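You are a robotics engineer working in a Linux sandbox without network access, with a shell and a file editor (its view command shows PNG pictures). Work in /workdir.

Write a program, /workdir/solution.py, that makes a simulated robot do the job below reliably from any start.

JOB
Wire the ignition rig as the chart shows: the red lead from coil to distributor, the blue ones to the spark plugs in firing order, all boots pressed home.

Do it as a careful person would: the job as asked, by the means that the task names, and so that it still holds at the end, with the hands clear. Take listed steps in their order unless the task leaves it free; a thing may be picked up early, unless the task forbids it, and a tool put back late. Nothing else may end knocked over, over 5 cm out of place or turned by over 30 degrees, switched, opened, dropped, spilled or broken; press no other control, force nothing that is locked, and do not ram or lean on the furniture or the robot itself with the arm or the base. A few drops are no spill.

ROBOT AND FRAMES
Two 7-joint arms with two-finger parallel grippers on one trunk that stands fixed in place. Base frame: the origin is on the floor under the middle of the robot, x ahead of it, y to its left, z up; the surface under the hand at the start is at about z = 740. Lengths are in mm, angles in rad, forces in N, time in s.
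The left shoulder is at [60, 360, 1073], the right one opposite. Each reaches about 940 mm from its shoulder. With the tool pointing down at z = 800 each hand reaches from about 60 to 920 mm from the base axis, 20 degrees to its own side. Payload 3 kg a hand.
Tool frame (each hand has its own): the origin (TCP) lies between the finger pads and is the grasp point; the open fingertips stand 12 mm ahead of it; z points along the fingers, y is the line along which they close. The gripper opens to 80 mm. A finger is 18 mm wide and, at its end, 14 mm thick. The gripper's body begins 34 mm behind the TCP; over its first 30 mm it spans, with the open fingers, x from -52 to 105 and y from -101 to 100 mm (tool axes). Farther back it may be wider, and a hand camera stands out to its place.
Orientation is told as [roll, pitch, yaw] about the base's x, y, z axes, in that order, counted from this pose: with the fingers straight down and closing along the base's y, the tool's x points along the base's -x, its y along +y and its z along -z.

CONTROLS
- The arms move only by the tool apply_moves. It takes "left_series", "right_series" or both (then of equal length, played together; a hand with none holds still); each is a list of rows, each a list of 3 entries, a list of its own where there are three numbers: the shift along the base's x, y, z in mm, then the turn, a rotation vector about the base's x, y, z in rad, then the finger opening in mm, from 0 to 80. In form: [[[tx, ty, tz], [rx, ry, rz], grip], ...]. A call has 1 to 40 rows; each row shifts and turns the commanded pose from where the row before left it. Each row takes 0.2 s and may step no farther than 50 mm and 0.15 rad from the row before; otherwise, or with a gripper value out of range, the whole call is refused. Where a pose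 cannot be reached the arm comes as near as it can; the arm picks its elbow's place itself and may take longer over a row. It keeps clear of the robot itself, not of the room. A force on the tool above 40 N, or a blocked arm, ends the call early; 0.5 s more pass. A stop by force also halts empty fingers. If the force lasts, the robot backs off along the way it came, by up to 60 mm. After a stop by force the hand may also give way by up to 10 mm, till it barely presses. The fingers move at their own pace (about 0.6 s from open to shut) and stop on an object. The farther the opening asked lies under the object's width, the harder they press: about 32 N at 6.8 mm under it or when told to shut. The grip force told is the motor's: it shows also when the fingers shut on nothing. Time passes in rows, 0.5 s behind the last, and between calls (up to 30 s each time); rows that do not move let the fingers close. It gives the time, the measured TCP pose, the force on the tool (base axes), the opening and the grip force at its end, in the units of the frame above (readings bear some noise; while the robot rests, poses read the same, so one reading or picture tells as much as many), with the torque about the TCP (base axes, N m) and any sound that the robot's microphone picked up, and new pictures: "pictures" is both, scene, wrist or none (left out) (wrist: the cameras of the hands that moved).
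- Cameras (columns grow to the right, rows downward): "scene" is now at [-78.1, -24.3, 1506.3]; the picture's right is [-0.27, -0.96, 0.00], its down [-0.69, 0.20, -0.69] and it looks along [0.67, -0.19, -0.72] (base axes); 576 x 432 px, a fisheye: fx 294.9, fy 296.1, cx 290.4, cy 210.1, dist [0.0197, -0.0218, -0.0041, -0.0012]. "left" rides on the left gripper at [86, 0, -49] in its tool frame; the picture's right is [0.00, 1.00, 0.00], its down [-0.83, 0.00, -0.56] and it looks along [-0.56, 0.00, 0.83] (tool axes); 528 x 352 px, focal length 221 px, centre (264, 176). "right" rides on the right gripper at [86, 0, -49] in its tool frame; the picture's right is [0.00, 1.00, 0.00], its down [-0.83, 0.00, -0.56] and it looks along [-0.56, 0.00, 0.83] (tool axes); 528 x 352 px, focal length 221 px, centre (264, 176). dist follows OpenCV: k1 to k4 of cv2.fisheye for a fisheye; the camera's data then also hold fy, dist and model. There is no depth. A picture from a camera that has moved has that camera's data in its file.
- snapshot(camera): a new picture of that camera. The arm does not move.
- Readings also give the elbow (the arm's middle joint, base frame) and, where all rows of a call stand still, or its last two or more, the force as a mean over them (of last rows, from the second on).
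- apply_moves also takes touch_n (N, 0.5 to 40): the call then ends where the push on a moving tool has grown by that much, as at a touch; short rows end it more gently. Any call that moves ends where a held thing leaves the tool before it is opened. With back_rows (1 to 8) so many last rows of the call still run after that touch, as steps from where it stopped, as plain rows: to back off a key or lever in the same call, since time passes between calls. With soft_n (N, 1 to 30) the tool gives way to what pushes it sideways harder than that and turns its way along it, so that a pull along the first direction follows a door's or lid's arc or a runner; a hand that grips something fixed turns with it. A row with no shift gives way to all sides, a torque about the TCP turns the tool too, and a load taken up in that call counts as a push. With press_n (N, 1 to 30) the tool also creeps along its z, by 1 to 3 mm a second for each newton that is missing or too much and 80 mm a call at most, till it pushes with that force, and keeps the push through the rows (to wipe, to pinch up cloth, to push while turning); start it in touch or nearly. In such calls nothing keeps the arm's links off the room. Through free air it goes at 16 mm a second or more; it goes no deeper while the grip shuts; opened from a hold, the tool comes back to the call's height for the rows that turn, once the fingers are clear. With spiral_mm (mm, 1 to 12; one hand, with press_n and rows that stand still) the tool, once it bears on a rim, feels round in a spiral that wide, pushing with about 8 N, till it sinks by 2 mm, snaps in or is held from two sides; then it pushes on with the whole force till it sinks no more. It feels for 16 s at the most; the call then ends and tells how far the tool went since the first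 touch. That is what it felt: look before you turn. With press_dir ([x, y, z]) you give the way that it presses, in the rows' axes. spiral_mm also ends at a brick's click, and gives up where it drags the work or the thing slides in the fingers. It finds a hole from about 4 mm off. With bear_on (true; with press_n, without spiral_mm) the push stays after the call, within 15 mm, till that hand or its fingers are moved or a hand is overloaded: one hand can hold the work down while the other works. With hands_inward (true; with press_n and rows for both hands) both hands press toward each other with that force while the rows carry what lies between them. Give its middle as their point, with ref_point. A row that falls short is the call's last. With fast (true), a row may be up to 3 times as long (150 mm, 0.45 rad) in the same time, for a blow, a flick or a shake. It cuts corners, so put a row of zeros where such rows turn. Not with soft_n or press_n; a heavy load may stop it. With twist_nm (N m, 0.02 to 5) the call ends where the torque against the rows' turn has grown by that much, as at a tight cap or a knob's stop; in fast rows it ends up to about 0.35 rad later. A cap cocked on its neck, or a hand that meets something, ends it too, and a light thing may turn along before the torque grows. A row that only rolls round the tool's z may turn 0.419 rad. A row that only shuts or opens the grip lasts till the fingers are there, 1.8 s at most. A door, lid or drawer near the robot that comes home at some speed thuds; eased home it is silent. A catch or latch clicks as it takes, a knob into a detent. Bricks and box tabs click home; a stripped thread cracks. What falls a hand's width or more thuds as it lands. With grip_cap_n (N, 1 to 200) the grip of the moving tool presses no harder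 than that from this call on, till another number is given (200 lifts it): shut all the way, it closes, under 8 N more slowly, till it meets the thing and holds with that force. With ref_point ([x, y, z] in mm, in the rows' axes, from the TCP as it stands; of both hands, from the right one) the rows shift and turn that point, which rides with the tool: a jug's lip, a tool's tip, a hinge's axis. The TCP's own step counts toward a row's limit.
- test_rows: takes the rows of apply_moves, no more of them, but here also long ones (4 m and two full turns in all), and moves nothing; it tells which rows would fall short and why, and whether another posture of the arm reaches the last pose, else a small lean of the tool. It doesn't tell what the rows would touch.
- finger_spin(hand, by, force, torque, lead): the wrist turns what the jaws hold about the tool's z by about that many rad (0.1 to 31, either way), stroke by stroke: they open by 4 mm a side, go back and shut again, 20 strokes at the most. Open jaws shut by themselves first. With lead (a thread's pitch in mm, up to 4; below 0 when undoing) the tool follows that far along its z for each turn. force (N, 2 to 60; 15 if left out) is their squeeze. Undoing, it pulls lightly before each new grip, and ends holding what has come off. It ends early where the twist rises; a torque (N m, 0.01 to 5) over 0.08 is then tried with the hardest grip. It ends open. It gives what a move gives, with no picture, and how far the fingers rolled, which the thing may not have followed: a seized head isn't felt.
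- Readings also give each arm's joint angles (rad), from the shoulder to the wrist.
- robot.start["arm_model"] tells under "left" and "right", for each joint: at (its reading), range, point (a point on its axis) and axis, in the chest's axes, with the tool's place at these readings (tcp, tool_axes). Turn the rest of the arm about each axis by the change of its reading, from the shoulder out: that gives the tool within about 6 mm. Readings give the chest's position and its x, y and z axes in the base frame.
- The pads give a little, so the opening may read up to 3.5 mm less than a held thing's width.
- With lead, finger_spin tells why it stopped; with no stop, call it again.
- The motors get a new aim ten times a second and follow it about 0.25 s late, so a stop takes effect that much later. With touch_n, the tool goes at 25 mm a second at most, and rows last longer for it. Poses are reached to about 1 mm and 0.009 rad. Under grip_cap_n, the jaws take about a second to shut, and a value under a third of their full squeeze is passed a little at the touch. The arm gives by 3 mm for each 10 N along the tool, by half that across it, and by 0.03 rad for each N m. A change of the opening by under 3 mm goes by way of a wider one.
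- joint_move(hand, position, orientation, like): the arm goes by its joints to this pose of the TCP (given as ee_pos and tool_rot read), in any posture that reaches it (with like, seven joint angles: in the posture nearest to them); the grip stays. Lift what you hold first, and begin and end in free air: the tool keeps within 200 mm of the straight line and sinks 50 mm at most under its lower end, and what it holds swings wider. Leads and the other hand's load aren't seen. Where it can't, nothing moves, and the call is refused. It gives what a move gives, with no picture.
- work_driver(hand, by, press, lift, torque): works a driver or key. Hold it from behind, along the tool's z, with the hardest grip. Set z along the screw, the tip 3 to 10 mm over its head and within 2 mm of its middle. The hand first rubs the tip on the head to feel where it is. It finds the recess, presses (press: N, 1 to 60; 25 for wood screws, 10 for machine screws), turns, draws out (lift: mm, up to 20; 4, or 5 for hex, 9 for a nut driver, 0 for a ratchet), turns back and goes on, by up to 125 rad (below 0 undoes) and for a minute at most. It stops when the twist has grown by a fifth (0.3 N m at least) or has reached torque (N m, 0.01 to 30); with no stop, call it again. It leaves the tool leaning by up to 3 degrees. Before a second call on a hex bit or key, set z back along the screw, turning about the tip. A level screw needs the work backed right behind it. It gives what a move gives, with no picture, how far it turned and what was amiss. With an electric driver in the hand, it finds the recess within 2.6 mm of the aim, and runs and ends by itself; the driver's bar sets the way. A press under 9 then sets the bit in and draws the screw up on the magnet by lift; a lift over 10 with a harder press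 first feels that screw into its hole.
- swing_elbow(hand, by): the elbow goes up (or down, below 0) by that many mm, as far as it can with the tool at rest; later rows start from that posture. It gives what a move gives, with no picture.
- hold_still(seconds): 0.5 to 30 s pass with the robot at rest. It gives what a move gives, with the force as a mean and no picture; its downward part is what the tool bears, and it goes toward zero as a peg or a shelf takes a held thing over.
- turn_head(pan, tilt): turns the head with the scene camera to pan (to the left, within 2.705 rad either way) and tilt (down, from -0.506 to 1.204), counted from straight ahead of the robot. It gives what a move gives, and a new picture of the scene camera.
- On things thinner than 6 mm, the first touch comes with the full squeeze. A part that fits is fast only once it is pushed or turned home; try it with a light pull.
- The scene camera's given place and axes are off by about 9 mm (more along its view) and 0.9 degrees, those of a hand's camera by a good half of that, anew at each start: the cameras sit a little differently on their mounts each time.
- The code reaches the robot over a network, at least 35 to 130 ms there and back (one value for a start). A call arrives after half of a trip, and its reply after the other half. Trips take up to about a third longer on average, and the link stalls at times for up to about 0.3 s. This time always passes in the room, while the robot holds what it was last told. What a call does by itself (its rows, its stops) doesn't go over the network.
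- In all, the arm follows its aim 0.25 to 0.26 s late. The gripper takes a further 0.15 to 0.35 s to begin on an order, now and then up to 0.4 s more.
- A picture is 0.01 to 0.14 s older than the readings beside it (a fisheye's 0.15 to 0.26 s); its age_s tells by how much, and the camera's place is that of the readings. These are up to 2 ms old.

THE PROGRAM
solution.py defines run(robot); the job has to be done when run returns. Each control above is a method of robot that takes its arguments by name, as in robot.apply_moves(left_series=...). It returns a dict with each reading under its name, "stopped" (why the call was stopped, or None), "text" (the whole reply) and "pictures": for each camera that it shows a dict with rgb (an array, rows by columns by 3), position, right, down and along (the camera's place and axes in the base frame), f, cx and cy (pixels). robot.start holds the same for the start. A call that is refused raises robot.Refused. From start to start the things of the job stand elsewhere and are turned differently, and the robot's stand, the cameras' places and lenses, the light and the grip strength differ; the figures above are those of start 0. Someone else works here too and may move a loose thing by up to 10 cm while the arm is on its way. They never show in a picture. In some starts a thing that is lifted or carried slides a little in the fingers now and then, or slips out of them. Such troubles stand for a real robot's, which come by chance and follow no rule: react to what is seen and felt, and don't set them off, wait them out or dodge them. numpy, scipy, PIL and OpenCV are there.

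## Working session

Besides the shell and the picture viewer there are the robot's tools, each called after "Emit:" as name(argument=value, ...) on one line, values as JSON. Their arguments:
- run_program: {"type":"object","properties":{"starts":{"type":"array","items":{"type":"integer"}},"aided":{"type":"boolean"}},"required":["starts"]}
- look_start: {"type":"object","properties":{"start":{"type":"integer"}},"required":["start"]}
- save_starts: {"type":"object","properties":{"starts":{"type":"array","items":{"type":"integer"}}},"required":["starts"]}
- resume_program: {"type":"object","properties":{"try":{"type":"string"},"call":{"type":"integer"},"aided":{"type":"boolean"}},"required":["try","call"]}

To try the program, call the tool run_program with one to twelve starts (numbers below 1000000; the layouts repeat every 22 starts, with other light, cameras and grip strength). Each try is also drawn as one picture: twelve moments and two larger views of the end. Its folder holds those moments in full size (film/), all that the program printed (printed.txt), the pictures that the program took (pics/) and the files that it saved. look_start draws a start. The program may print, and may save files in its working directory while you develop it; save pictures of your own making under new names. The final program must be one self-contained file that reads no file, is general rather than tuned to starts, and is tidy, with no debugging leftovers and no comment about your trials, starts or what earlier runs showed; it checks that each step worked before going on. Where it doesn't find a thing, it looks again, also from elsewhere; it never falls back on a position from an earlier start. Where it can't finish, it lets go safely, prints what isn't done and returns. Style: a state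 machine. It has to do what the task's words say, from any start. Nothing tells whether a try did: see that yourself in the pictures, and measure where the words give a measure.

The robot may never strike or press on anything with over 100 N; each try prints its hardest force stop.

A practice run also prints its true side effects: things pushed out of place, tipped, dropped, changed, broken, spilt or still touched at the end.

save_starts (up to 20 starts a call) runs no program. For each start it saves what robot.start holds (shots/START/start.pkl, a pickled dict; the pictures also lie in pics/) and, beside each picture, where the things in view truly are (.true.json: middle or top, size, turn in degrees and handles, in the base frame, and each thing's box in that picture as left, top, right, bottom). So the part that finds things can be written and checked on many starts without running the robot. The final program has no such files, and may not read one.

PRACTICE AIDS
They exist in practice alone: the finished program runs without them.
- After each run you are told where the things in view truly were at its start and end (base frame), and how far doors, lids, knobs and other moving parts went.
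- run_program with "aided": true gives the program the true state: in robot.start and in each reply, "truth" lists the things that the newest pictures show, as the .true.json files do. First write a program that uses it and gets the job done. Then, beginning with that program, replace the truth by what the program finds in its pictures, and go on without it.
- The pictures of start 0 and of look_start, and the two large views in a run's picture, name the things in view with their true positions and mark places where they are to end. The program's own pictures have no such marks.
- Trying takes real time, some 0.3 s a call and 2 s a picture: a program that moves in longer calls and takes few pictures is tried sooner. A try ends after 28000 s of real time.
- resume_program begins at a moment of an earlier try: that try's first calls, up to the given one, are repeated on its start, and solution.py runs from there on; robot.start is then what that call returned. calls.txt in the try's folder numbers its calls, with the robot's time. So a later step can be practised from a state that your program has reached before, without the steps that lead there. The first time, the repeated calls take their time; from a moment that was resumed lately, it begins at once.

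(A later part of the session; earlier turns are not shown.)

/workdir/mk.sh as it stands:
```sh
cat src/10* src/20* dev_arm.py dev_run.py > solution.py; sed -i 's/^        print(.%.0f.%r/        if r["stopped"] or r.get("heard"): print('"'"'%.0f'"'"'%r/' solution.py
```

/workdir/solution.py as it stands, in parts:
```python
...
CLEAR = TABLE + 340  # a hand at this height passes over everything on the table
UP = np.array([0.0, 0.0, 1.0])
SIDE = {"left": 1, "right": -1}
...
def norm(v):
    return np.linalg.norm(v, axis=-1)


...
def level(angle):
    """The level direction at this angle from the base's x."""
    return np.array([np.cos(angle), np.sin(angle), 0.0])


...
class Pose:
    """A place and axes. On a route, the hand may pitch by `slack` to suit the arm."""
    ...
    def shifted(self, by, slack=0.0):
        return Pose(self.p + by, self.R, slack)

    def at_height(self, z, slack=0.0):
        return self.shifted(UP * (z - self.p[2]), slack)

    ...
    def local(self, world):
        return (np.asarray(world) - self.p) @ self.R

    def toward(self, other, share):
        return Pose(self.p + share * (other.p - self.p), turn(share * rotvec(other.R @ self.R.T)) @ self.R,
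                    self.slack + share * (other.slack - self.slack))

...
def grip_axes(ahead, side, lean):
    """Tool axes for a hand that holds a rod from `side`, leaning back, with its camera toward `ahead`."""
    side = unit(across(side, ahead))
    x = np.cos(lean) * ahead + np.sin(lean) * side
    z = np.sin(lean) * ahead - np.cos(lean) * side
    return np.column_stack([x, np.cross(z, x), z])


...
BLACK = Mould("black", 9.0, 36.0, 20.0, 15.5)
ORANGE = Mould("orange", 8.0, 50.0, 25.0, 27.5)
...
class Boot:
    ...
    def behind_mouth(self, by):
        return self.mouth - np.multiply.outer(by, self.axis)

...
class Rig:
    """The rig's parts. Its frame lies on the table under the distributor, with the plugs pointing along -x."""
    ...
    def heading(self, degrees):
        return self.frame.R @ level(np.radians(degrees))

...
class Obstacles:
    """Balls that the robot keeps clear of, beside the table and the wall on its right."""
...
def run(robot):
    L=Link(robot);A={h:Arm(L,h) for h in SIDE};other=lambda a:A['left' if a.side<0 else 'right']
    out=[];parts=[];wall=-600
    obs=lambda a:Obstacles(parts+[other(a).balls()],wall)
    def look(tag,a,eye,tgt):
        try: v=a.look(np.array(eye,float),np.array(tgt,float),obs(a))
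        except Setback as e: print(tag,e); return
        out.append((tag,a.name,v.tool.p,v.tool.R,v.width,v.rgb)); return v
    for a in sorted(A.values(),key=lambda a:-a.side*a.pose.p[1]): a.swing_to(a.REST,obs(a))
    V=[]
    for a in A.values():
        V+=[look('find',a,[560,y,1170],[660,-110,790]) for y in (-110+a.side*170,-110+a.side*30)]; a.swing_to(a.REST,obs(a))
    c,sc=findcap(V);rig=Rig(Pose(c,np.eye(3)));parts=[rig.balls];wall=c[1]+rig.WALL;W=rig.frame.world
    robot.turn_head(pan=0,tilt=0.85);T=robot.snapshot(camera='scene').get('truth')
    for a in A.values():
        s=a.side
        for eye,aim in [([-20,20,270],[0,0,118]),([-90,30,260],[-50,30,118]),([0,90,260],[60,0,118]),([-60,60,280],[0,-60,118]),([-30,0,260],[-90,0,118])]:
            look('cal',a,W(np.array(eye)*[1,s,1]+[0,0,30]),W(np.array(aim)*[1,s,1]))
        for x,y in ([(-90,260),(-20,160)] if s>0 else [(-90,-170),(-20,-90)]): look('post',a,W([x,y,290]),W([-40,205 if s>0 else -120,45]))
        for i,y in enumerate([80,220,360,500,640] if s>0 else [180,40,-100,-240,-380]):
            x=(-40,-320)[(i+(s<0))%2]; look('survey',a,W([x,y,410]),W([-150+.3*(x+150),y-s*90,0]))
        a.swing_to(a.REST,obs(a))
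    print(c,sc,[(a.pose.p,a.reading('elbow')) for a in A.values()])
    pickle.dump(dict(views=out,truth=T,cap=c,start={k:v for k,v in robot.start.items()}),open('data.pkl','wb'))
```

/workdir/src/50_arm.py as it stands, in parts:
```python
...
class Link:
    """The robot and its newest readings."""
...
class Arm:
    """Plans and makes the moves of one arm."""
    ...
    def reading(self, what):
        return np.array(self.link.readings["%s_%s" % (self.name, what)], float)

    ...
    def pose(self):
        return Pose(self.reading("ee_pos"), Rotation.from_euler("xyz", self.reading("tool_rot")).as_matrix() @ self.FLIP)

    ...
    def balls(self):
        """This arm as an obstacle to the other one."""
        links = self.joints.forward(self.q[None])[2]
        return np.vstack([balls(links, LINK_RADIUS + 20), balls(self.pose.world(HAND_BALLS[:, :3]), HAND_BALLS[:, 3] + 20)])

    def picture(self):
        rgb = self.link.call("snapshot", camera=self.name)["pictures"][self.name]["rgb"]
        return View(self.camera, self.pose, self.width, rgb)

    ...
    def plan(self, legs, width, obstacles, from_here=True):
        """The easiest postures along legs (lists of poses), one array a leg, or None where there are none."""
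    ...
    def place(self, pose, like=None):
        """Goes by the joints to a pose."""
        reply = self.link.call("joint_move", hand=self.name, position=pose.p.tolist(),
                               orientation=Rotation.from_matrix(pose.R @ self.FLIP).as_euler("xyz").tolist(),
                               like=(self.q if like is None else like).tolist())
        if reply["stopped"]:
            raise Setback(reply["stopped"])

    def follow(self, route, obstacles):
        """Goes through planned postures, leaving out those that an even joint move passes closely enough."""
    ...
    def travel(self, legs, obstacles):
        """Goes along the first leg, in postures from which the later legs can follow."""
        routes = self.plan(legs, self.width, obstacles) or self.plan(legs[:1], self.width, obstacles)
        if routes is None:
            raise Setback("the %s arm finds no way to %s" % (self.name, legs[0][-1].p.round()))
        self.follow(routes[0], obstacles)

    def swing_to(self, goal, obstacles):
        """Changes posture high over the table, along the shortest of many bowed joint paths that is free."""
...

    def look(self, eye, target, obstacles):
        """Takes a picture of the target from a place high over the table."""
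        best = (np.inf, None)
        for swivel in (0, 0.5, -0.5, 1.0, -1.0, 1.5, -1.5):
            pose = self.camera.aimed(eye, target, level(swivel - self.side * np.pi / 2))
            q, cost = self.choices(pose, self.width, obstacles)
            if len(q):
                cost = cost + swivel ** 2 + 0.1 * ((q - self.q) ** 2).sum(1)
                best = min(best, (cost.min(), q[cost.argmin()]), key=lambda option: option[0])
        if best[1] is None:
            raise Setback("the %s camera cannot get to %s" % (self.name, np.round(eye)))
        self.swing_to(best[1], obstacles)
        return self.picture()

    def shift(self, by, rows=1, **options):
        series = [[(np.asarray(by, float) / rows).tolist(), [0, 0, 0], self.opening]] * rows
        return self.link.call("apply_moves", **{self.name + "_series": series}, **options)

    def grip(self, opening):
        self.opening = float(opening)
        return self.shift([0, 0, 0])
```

View /workdir/v/m1.png

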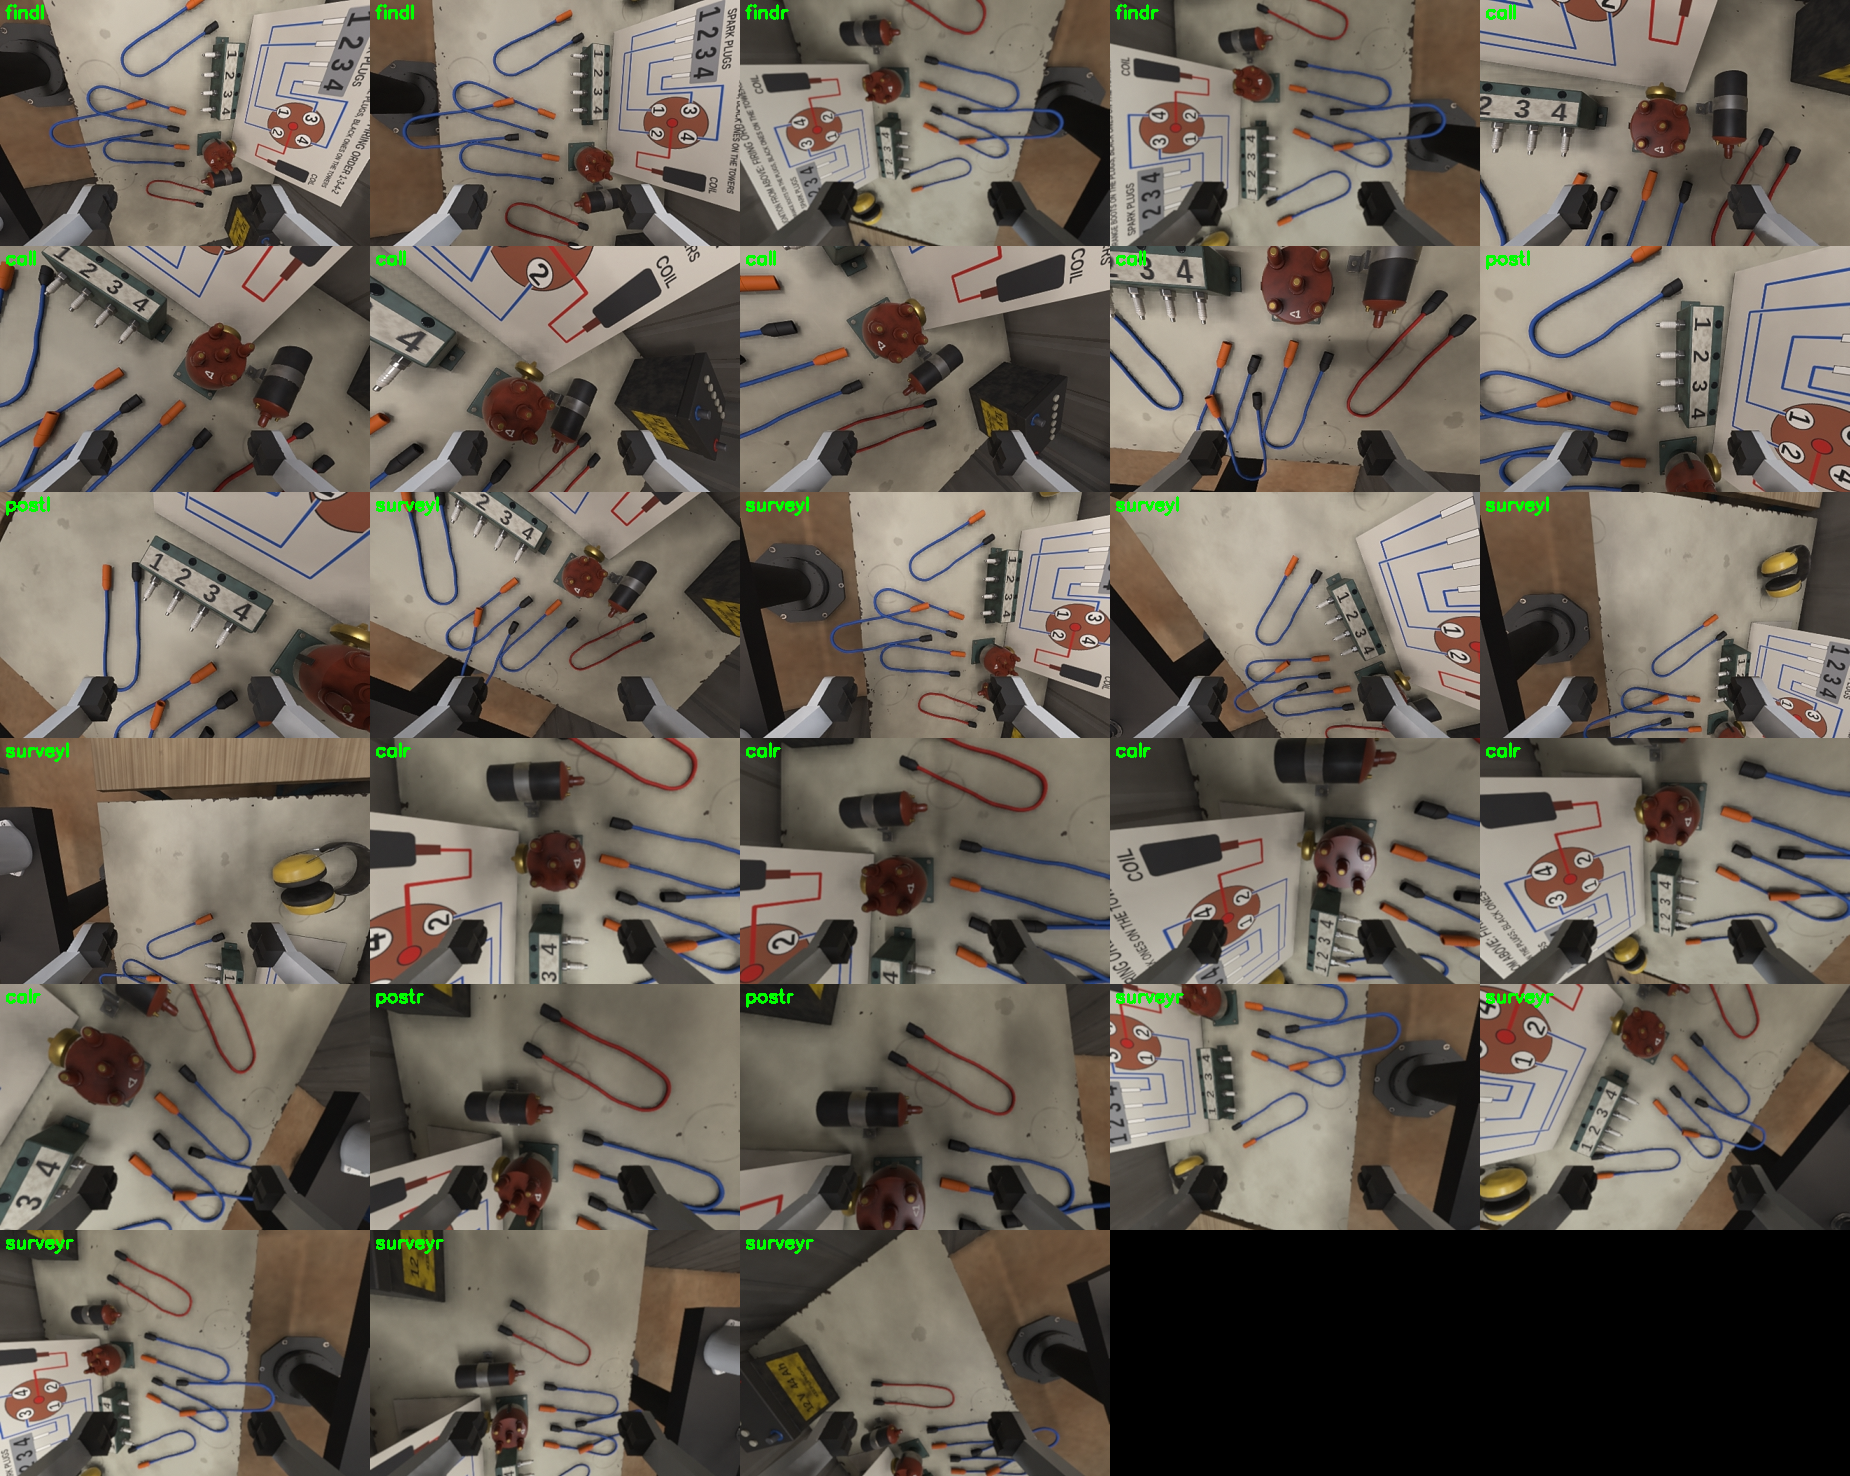

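```bash
cd /workdir && python3 - <<'E'
s=open('src/50_arm.py').read()
s=s.replace('def look(self, eye, target, obstacles):','def look(self, eye, target, obstacles, roll=0.0):')
s=s.replace('level(swivel - self.side * np.pi / 2)','level(swivel - self.side * (np.pi / 2 + roll))')
open('src/50_arm.py','w').write(s)
s=open('dev_run.py').read()
s=s.replace("def look(tag,a,eye,tgt):","def look(tag,a,eye,tgt,roll=0):").replace("np.array(tgt,float),obs(a))","np.array(tgt,float),obs(a),roll)")
s=s.replace("for eye,aim in [([-20,20,270],[0,0,118]),([-90,30,260],[-50,30,118]),([0,90,260],[60,0,118]),([-60,60,280],[0,-60,118]),([-30,0,260],[-90,0,118])]:","for eye,aim,roll in [([-10,10,260],[0,0,118],1.6),([-70,30,260],[-60,40,118],1.2),([0,80,260],[0,20,118],.6),([-20,20,260],[-70,30,118],0),([-50,40,280],[0,10,118],-.9)]:")
s=s.replace("W(np.array(aim)*[1,s,1]))","W(np.array(aim)*[1,s,1]),roll)")
open('dev_coll.py','w').write(s)
E
cat > dev_run.py <<'E'

import pickle,time
def run(robot):
    L=Link(robot);A={h:Arm(L,h) for h in SIDE};other=lambda a:A['left' if a.side<0 else 'right']
    rig=Rig(Pose(np.array([607.2,-59.4,740]),np.eye(3)));W=rig.frame.world;X=rig.ahead;C0=rig.frame.p
    out=[];truths={}
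    obs=lambda a:Obstacles([rig.balls,other(a).balls()],C0[1]+rig.WALL)
    def keep(tag,a,v): out.append((tag,a.name,v.tool.p,v.tool.R,v.width,v.rgb))
    def look(tag,a,eye,tgt,roll=0): keep(tag,a,a.look(W(eye),W(tgt),obs(a),roll))
    def rest(a): a.swing_to(a.REST,obs(a))
    for a in A.values(): rest(a)
    robot.turn_head(pan=0.05,tilt=0.85)
    for a in A.values():
        s=a.side
        for eye,aim,roll in [([-10,10,290],[0,0,118],1.6),([-70,30,290],[-60,40,118],1.2),([0,80,290],[0,20,118],.6),([-20,20,290],[-70,30,118],0),([-50,40,310],[0,10,118],-.9)]:
            look('cal',a,np.array(eye)*[1,s,1],np.array(aim)*[1,s,1],roll)
        rest(a)
    def survey(tag):
        for a in A.values():
            s=a.side;a.grip(80)
            for i,y in enumerate([80,220,360,500,640] if s>0 else [180,40,-100,-240,-380]):
                x=(-40,-320)[(i+(s<0))%2]; look(tag,a,[x,y,420],[-150+.3*(x+150),y-s*90,0])
            rest(a)
        truths[tag]=see(0)
    def see(p=True):
        T=robot.snapshot(camera='scene')['truth']
        if p: print('  black',[(*(np.array(t['centre'])-C0).round().astype(int).tolist(),int(t['yaw']+90)) for t in T if 'black' in t['name']])
        return T
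    def at(x,y,z,yaw,lean,slack=0): return Pose(W([x,y,z]),grip_axes(rig.heading(yaw),UP,lean),slack)
    def pick(h,col,near,hint,lean,carry):
        a=A[h];t=min((t for t in see(0) if col in t['name']),key=lambda t:norm(np.array(t['centre'])-W([*near,9])))
        c=np.array(t['centre']);d=level(np.radians(t['yaw']+90));d=d*np.sign(d@level(np.radians(hint)));m=BLACK if col=='black' else ORANGE
        b=Boot(m,c+d*m.length/2,d)
        G=Pose(b.behind_mouth(m.hold)+UP*7.5,grip_axes(d,UP,lean)); off=G.local(b.mouth)
        a.grip(28);t0=time.time()
        legs=[[G.at_height(CLEAR+20,.7),G.shifted(UP*150,.45),G.shifted(UP*45),G.shifted(UP*8)]]+carry(G,off);legs[1].insert(0,G.shifted(UP*45))
        O=obs(a);R=a.plan(legs,28,O,False);print('  plan %.1f'%(time.time()-t0)); a.swing_to(R[0][0],O); a.follow(R[0],O)
        a.shift(G.p-a.pose.p,4);a.grip(0); print('  w',a.width,a.reading('force'))
        for i in range(1,len(legs)):
            a.travel(legs[i:],O)
            if i<len(legs)-1: robot.hold_still(seconds=1); T=see(0); print('  hang',[((np.array(t['centre'])-a.pose.p).round().tolist(),t['tilt']) for t in T if 'black' in t['name'] and 8<t['tilt']<70])
        return a,off
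    def leave(a):
        a.grip(24); P=a.pose
        a.shift(-P.R[:,2]*25,3);P=a.pose;keep('after',a,a.picture())
        a.travel([[P.shifted(UP*60,.25),P.at_height(CLEAR+20,.7)]],obs(a)); rest(a); see()
    def stage(near,hint,y,lean=.35):
        print('== stage',y)
        a,_=pick('left','orange',near,hint,lean,lambda G,off:[[G.shifted(UP*440,.7),at(-30,y+20,455,0,lean,.45)],[at(-30,y+20,340,0,lean,.25),at(-80,y,210,0,lean,.25),at(-80,y,60,0,lean),at(-80,y,18,0,lean)]]); leave(a)
    def plug(h,col,near,hint,tgt,az=None,spot=None):
        print('==',tgt);lean=.35 if az is None else .72;post=rig.posts[tgt];ax=post.axis
        R=grip_axes(ax,UP if az is None else rig.heading(az),lean)
        end=lambda off:Pose(post.tip-R@off,R)
        def carry(G,off):
            E=end(off)
            if spot:
                x,y=spot[0]+95,spot[1]-40;yp=post.tip[1]-C0[1]
                return [[G.shifted(UP*440,.7),at(x,y,455,-30,lean,.25)],[at(x,y,340,-30,lean),at(x,y+70,260,-30,lean),at(-130,yp,160,-15,lean),E.shifted(-40*X+40*UP),E.shifted(-25*X)]]
            if az is None: return [[E.shifted(-40*X+10*UP)]]
            if tgt=='centre': return [[E.shifted([-120,-40,80],.45),E.shifted(UP*50)]]
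            M=Pose(W([-150,60 if az>0 else -20,280]),G.toward(E,.5).R,.7)
            return [[G.shifted([20,30,200],.7),M,E.shifted(UP*130,.25),E.shifted(UP*50)]]
        a,off=pick(h,col,near,hint,lean,carry);E=end(off)
        a.place(E.shifted(-ax*15));keep('held',a,a.picture());a.place(E.shifted(-ax*3));print('  F',a.reading('force'))
        r=a.shift([0,0,0],5,press_n=20,press_dir=ax.tolist(),spiral_mm=5);print('  ',r.get('heard'),((a.pose.p-E.p)@ax).round(1),a.reading('force'))
        if az is not None and tgt!='centre':
            o=other(a);look('side',o,[-250,o.side*330+40,400],[-60,40,130]);rest(o)
        leave(a)
    try:
        stage((-90,226),0,450);stage((-154,103),0,540);stage((-94,-24),0,630,.72)
        plug('right','black',(-47,-186),0,'coil');plug('right','black',(-40,-245),0,'centre',-90);survey('s1')
        plug('left','orange',(-80,630),0,'plug 2',spot=(-290,-10))
        plug('left','orange',(-80,540),0,'plug 4',spot=(-275,-100))
        plug('left','orange',(-80,450),0,'plug 3',spot=(-310,-55))
        plug('left','orange',(-154,347),0,'plug 1',spot=(-220,50));survey('s2')
        plug('left','black',(-220,50),-80,'near left',90)
        plug('left','black',(-310,-55),-80,'far left',100);survey('s3')
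        plug('right','black',(-275,-100),-80,'far right',-90)
        plug('right','black',(-290,-10),-80,'near right',-90);survey('s4')
    finally:
        print(L.heard);pickle.dump(dict(views=out,truth=truths,cap=C0,start=robot.start),open('data.pkl','wb'))
E
cat src/* dev_run.py > solution.py
```

```text
(no output)
```

Emit:
run_program(starts=[2], aided=true)

```text
start 2: the program crashed; ended at 76 s after 55 calls; force stops 0; side effects: none; picture: runs/017_start2/film.png
truly, at the start (base frame, mm): blue ignition lead middle [332.0, 336.0, 744.0]; black tower boot middle [419.0, 231.0, 749.0], turned -127.0 degrees; orange plug boot middle [453.0, 288.0, 748.0], turned -127.0 degrees; blue ignition lead middle [391.0, 133.0, 744.0]; black tower boot middle [524.0, 101.0, 749.0], turned -90.0 degrees; orange plug boot middle [517.0, 167.0, 748.0], turned -90.0 degrees; blue ignition lead middle [327.0, 11.0, 744.0]; black tower boot middle [459.0, -22.0, 749.0], turned -90.0 degrees; orange plug boot middle [453.0, 44.0, 748.0], turned -90.0 degrees; blue ignition lead middle [386.0, -114.0, 744.0]; black tower boot middle [518.0, -149.0, 749.0], turned -91.0 degrees; orange plug boot middle [513.0, -83.0, 748.0], turned -91.0 degrees; red ignition lead middle [446.0, -316.0, 744.0]; black tower boot middle [580.0, -308.0, 749.0], turned -72.0 degrees; black tower boot middle [560.0, -245.0, 749.0], turned -72.0 degrees; wiring chart middle [800.0, 78.0, 873.0], turned -87.0 degrees
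truly, at the end (base frame, mm): blue ignition lead middle [332.0, 336.0, 744.0]; black tower boot middle [419.0, 231.0, 749.0], turned -127.0 degrees; orange plug boot middle [453.0, 288.0, 748.0], turned -127.0 degrees; blue ignition lead middle [402.0, 377.0, 748.0]; black tower boot middle [534.0, 341.0, 749.0], turned -96.0 degrees; orange plug boot middle [527.0, 389.0, 748.0], turned -99.0 degrees; blue ignition lead middle [327.0, 11.0, 744.0]; black tower boot middle [459.0, -22.0, 749.0], turned -90.0 degrees; orange plug boot middle [453.0, 44.0, 748.0], turned -90.0 degrees; blue ignition lead middle [386.0, -114.0, 744.0]; black tower boot middle [518.0, -149.0, 749.0], turned -91.0 degrees; orange plug boot middle [513.0, -83.0, 748.0], turned -91.0 degrees; red ignition lead middle [446.0, -316.0, 744.0]; black tower boot middle [580.0, -308.0, 749.0], turned -72.0 degrees; black tower boot middle [560.0, -245.0, 749.0], turned -72.0 degrees
== stage 450
  plan 0.6
  w 16.4 [ 0.3  1.1 -0.4]
  hang [([-82.0, -16.0, -335.0], 24)]
  black [(-188, 290, 9, -37), (-73, 400, 9, -6), (-148, 37, 9, 0), (-89, -90, 9, -1), (-27, -249, 9, 18), (-47, -186, 9, 18)]
== stage 540
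  plan 0.6
[]
Traceback (most recent call last):
  File "solution.py", line 602, in run
    stage((-90,226),0,450);stage((-154,103),0,540);stage((-94,-24),0,630,.72)
                           ~~~~~^^^^^^^^^^^^^^^^^^
  File "solution.py", line 581, in stage
    a,_=pick('left','orange',near,hint,lean,lambda G,off:[[G.shifted(UP*440,.7),at(-30,y+20,455,0,lean,.45)],[at(-30,y+20,340,0,lean,.25),at(-80,y,210,0,lean,.25),at(-80,y,60,0,lean),at(-80,y,18,0,lean)]]); leave(a)
        ~~~~^^^^^^^^^^^^^^^^^^^^^^^^^^^^^^^^^^^^^^^^^^^^^^^^^^^^^^^^^^^^^^^^^^^^^^^^^^^^^^^^^^^^^^^^^^^^^^^^^^^^^^^^^^^^^^^^^^^^^^^^^^^^^^^^^^^^^^^^^^^^^^^^^^^^^^^^^^^^^^^^^^^^^^^^^^^^^^^^^^^^^^^^^^^^^^^^^
  File "solution.py", line 569, in pick
    O=obs(a);R=a.plan(legs,28,O,False);print('  plan %.1f'%(time.time()-t0)); a.swing_to(R[0][0],O); a.follow(R[0],O)
                                                                                         ~^^^
TypeError: 'NoneType' object is not subscriptable
```

```bash
cd /workdir; cat > t.py <<'E'
from solution import *
class Rb: start=pickle.load(open('shots/2/start.pkl','rb'))
L=Link(Rb);a=Arm(L,'left')
rig=Rig(Pose(np.array([607.2,-59.4,740]),np.eye(3)));W=rig.frame.world
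O=Obstacles([rig.balls],-660)
def at(x,y,z,yaw,lean,slack=0): return Pose(W([x,y,z]),grip_axes(rig.heading(yaw),UP,lean),slack)
for cx in (607,757):
 rig.frame.p[0]=cx
 for lean in (.1,.35,.72):
  for yaw in (0,30,60,90):
    G=at(-154,103,15.5,0,lean);o=''
    for y in (450,540,630):
        legs=[[G.at_height(CLEAR+20,.7),G.shifted(UP*150,.45),G.shifted(UP*45),G.shifted(UP*8)],[G.shifted(UP*45),G.shifted(UP*150,.45),G.shifted(UP*400,.7),at(-30,y+20,415,yaw,lean,.45)],[at(-30,y+20,340,yaw,lean,.25),at(-80,y,210,yaw,lean,.25),at(-80,y,60,yaw,lean),at(-80,y,18,yaw,lean)]]
        R=a.plan(legs,28,O,False); o+=' none' if R is None else ' %s'%[r[-1,4].round(1).item() for r in R]
    print(cx,lean,yaw,o)
E
python3 t.py
```

```text
607 0.1 0  [-0.4, -0.0, -0.0] [-0.4, 0.0, -0.3] [-0.4, -0.0, -0.5]
607 0.1 30  [-0.4, -0.1, 0.1] [-0.4, -0.1, -0.2] [-0.4, -0.0, 0.0]
607 0.1 60  [-0.4, -0.2, 0.1] [-0.4, -0.1, 0.1] [-0.4, -0.1, -0.1]
607 0.1 90  [-0.4, -0.1, -0.1] [-0.4, -0.1, -0.3] [-0.4, 0.1, -0.1]
607 0.35 0  [-1.5, -0.0, -0.1] none none
607 0.35 30  [-1.5, -0.2, -0.5] [-1.5, -0.2, -0.1] [-1.5, -0.1, -0.0]
607 0.35 60  [-1.5, -0.4, -0.9] [-1.5, -0.3, -1.4] [-1.5, -0.3, -0.5]
607 0.35 90  [-1.5, -0.4, -0.6] [-1.5, -0.4, -0.7] [-1.5, -0.4, -1.0]
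607 0.72 0  none none none
607 0.72 30  [-2.1, -0.8, -2.5] [-2.1, -0.6, -2.6] [-2.1, -1.3, -2.7]
607 0.72 60  [-2.1, -0.9, -1.5] [-2.1, -0.9, -1.9] [-2.1, -0.9, -2.2]
607 0.72 90  [-2.1, -0.5, -1.0] [-2.1, -0.5, -1.4] [-2.1, -0.8, -1.3]
757 0.1 0  none none none
757 0.1 30  none none none
757 0.1 60  none none none
757 0.1 90  none none none
757 0.35 0  none none none
757 0.35 30  none none none
757 0.35 60  none none none
757 0.35 90  none none none
757 0.72 0  none none none
757 0.72 30  none none none
757 0.72 60  none none none
757 0.72 90  none none none
```

```bash
cd /workdir && python3 - <<'E'
s=open('dev_run.py').read()
a=s.index("    def stage(");b=s.index("    def plug(")
s=s[:a]+'''    def stage(near,hint,x,y,lean=.35):
        print('== stage',y)
        a,_=pick('left','orange',near,hint,lean,lambda G,off:[[G.shifted(UP*150,.45),G.shifted(UP*400,.7),at(x+40,y+35,415,30,lean,.45)],[at(x+40,y+35,340,30,lean,.25),at(x,y,210,30,lean,.25),at(x,y,60,30,lean),at(x,y,18,30,lean)]]); leave(a)
'''+s[b:]
s=s.replace("stage((-90,226),0,450);stage((-154,103),0,540);stage((-94,-24),0,630,.72)","stage((-90,226),0,-20,440);stage((-154,103),0,-60,535);stage((-94,-24),0,-100,630,.72)")
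s=s.replace("(-80,630),0,","(-100,630),30,").replace("(-80,540),0,","(-60,535),30,").replace("(-80,450),0,","(-20,440),30,")
s=s.replace("x,y=spot[0]+95,spot[1]-40","x,y=spot[0]+79,spot[1]-27").replace("[[G.shifted(UP*440,.7),at(x,y,455,-30,lean,.25)]","[[G.shifted(UP*150,.45),G.shifted(UP*400,.7),at(x,y,415,-30,lean,.25)]")
open('dev_run.py','w').write(s)
E
cat src/* dev_run.py > solution.py
```

```text
(no output)
```

Emit:
run_program(starts=[2], aided=true)

```text
start 2: the program crashed; ended at 603 s after 388 calls; force stops 0; side effects: none; picture: runs/018_start2/film.png
truly, at the start (base frame, mm): blue ignition lead middle [332.0, 336.0, 744.0]; black tower boot middle [419.0, 231.0, 749.0], turned -127.0 degrees; orange plug boot middle [453.0, 288.0, 748.0], turned -127.0 degrees; blue ignition lead middle [391.0, 133.0, 744.0]; black tower boot middle [524.0, 101.0, 749.0], turned -90.0 degrees; orange plug boot middle [517.0, 167.0, 748.0], turned -90.0 degrees; blue ignition lead middle [327.0, 11.0, 744.0]; black tower boot middle [459.0, -22.0, 749.0], turned -90.0 degrees; orange plug boot middle [453.0, 44.0, 748.0], turned -90.0 degrees; blue ignition lead middle [386.0, -114.0, 744.0]; black tower boot middle [518.0, -149.0, 749.0], turned -91.0 degrees; orange plug boot middle [513.0, -83.0, 748.0], turned -91.0 degrees; red ignition lead middle [446.0, -316.0, 744.0]; black tower boot middle [580.0, -308.0, 749.0], turned -72.0 degrees; black tower boot middle [560.0, -245.0, 749.0], turned -72.0 degrees; wiring chart middle [800.0, 78.0, 873.0], turned -87.0 degrees
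truly, at the end (base frame, mm): blue ignition lead middle [489.0, 85.0, 866.0]; black tower boot middle [584.0, -37.0, 860.0], turned 0.0 degrees; orange plug boot middle [560.0, 215.0, 785.0], turned -88.0 degrees; blue ignition lead middle [381.0, 115.0, 758.0]; black tower boot middle [335.0, -51.0, 749.0], turned -179.0 degrees; orange plug boot middle [560.0, 123.0, 785.0], turned -90.0 degrees; blue ignition lead middle [550.0, -21.0, 842.0]; orange plug boot middle [560.0, 77.0, 785.0], turned -90.0 degrees; blue ignition lead middle [389.0, 168.0, 755.0]; black tower boot middle [362.0, 5.0, 749.0], turned -171.0 degrees; orange plug boot middle [560.0, 169.0, 785.0], turned -90.0 degrees; red ignition lead middle [502.0, -82.0, 856.0]
 0.7
  w 18.4 [ 0.1 -0.1 -0.2]
  F [-1.6 -0.1 -0.1]
   snap 16.3 [-0.2  0.1  2.1]
  black [(-23, 22, 120, 90), (-273, 9, 9, -84), (-256, -36, 9, -86), (-252, 64, 9, -85), (0, -1, 120, -90), (-40, -121, 45, -1)]
== far left
  plan 0.7
  w 17.9 [ 0.5 -0.4 -0.5]
  F [-0.5  1.3  0.8]
   snap 16.6 [ 0.1 -0.5  0.7]
  black [(-23, 22, 120, 90), (-272, 8, 9, -89), (23, 22, 120, 83), (-245, 64, 9, -81), (0, -1, 120, -88), (-40, -120, 45, -2)]
['snap', 'snap', 'snap', 'snap', 'snap', 'snap', 'snap', 'snap']
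Traceback (most recent call last):
  File "solution.py", line 360, in call
    reply = getattr(self.robot, control)(**arguments)
Refused: it found no way there; nothing moved

During handling of the above exception, another exception occurred:

Traceback (most recent call last):
  File "solution.py", line 609, in run
    plug('left','black',(-310,-55),-80,'far left',100);survey('s3')
                                                       ~~~~~~^^^^^^
  File "solution.py", line 554, in survey
    x=(-40,-320)[(i+(s<0))%2]; look(tag,a,[x,y,420],[-150+.3*(x+150),y-s*90,0])
                               ~~~~^^^^^^^^^^^^^^^^^^^^^^^^^^^^^^^^^^^^^^^^^^^^
  File "solution.py", line 541, in look
    def look(tag,a,eye,tgt,roll=0): keep(tag,a,a.look(W(eye),W(tgt),obs(a),roll))
                                               ~~~~~~^^^^^^^^^^^^^^^^^^^^^^^^^^^
  File "solution.py", line 523, in look
    self.swing_to(best[1], obstacles)
    ~~~~~~~~~~~~~^^^^^^^^^^^^^^^^^^^^
  File "solution.py", line 508, in swing_to
    self.place(self.joints.pose(q), q)
    ~~~~~~~~~~^^^^^^^^^^^^^^^^^^^^^^^^
  File "solution.py", line 460, in place
    reply = self.link.call("joint_move", hand=self.name, position=pose.p.tolist(),
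  File "solution.py", line 362, in call
    raise Setback("%s was refused: %s" % (control, refusal))
<run_path>.Setback: joint_move was refused: it found no way there; nothing moved
```

```bash
cd /workdir && ls && wc -l src/* dev_*.py
```

```text
base.py
col.py
coll.py
dev_arm.py
dev_chor.py
dev_coll.py
dev_run.py
kin.py
map.py
mk.sh
mont.py
old
ov.py
pics
runs
shots
solution.py
src
start0
t.py
tri.py
v
zoom.py
  103 src/10_head.py
   81 src/20_kin.py
  139 src/30_things.py
   24 src/40_view.py
  185 src/50_arm.py
   62 dev_arm.py
   67 dev_chor.py
   38 dev_coll.py
   81 dev_run.py
  780 total
```

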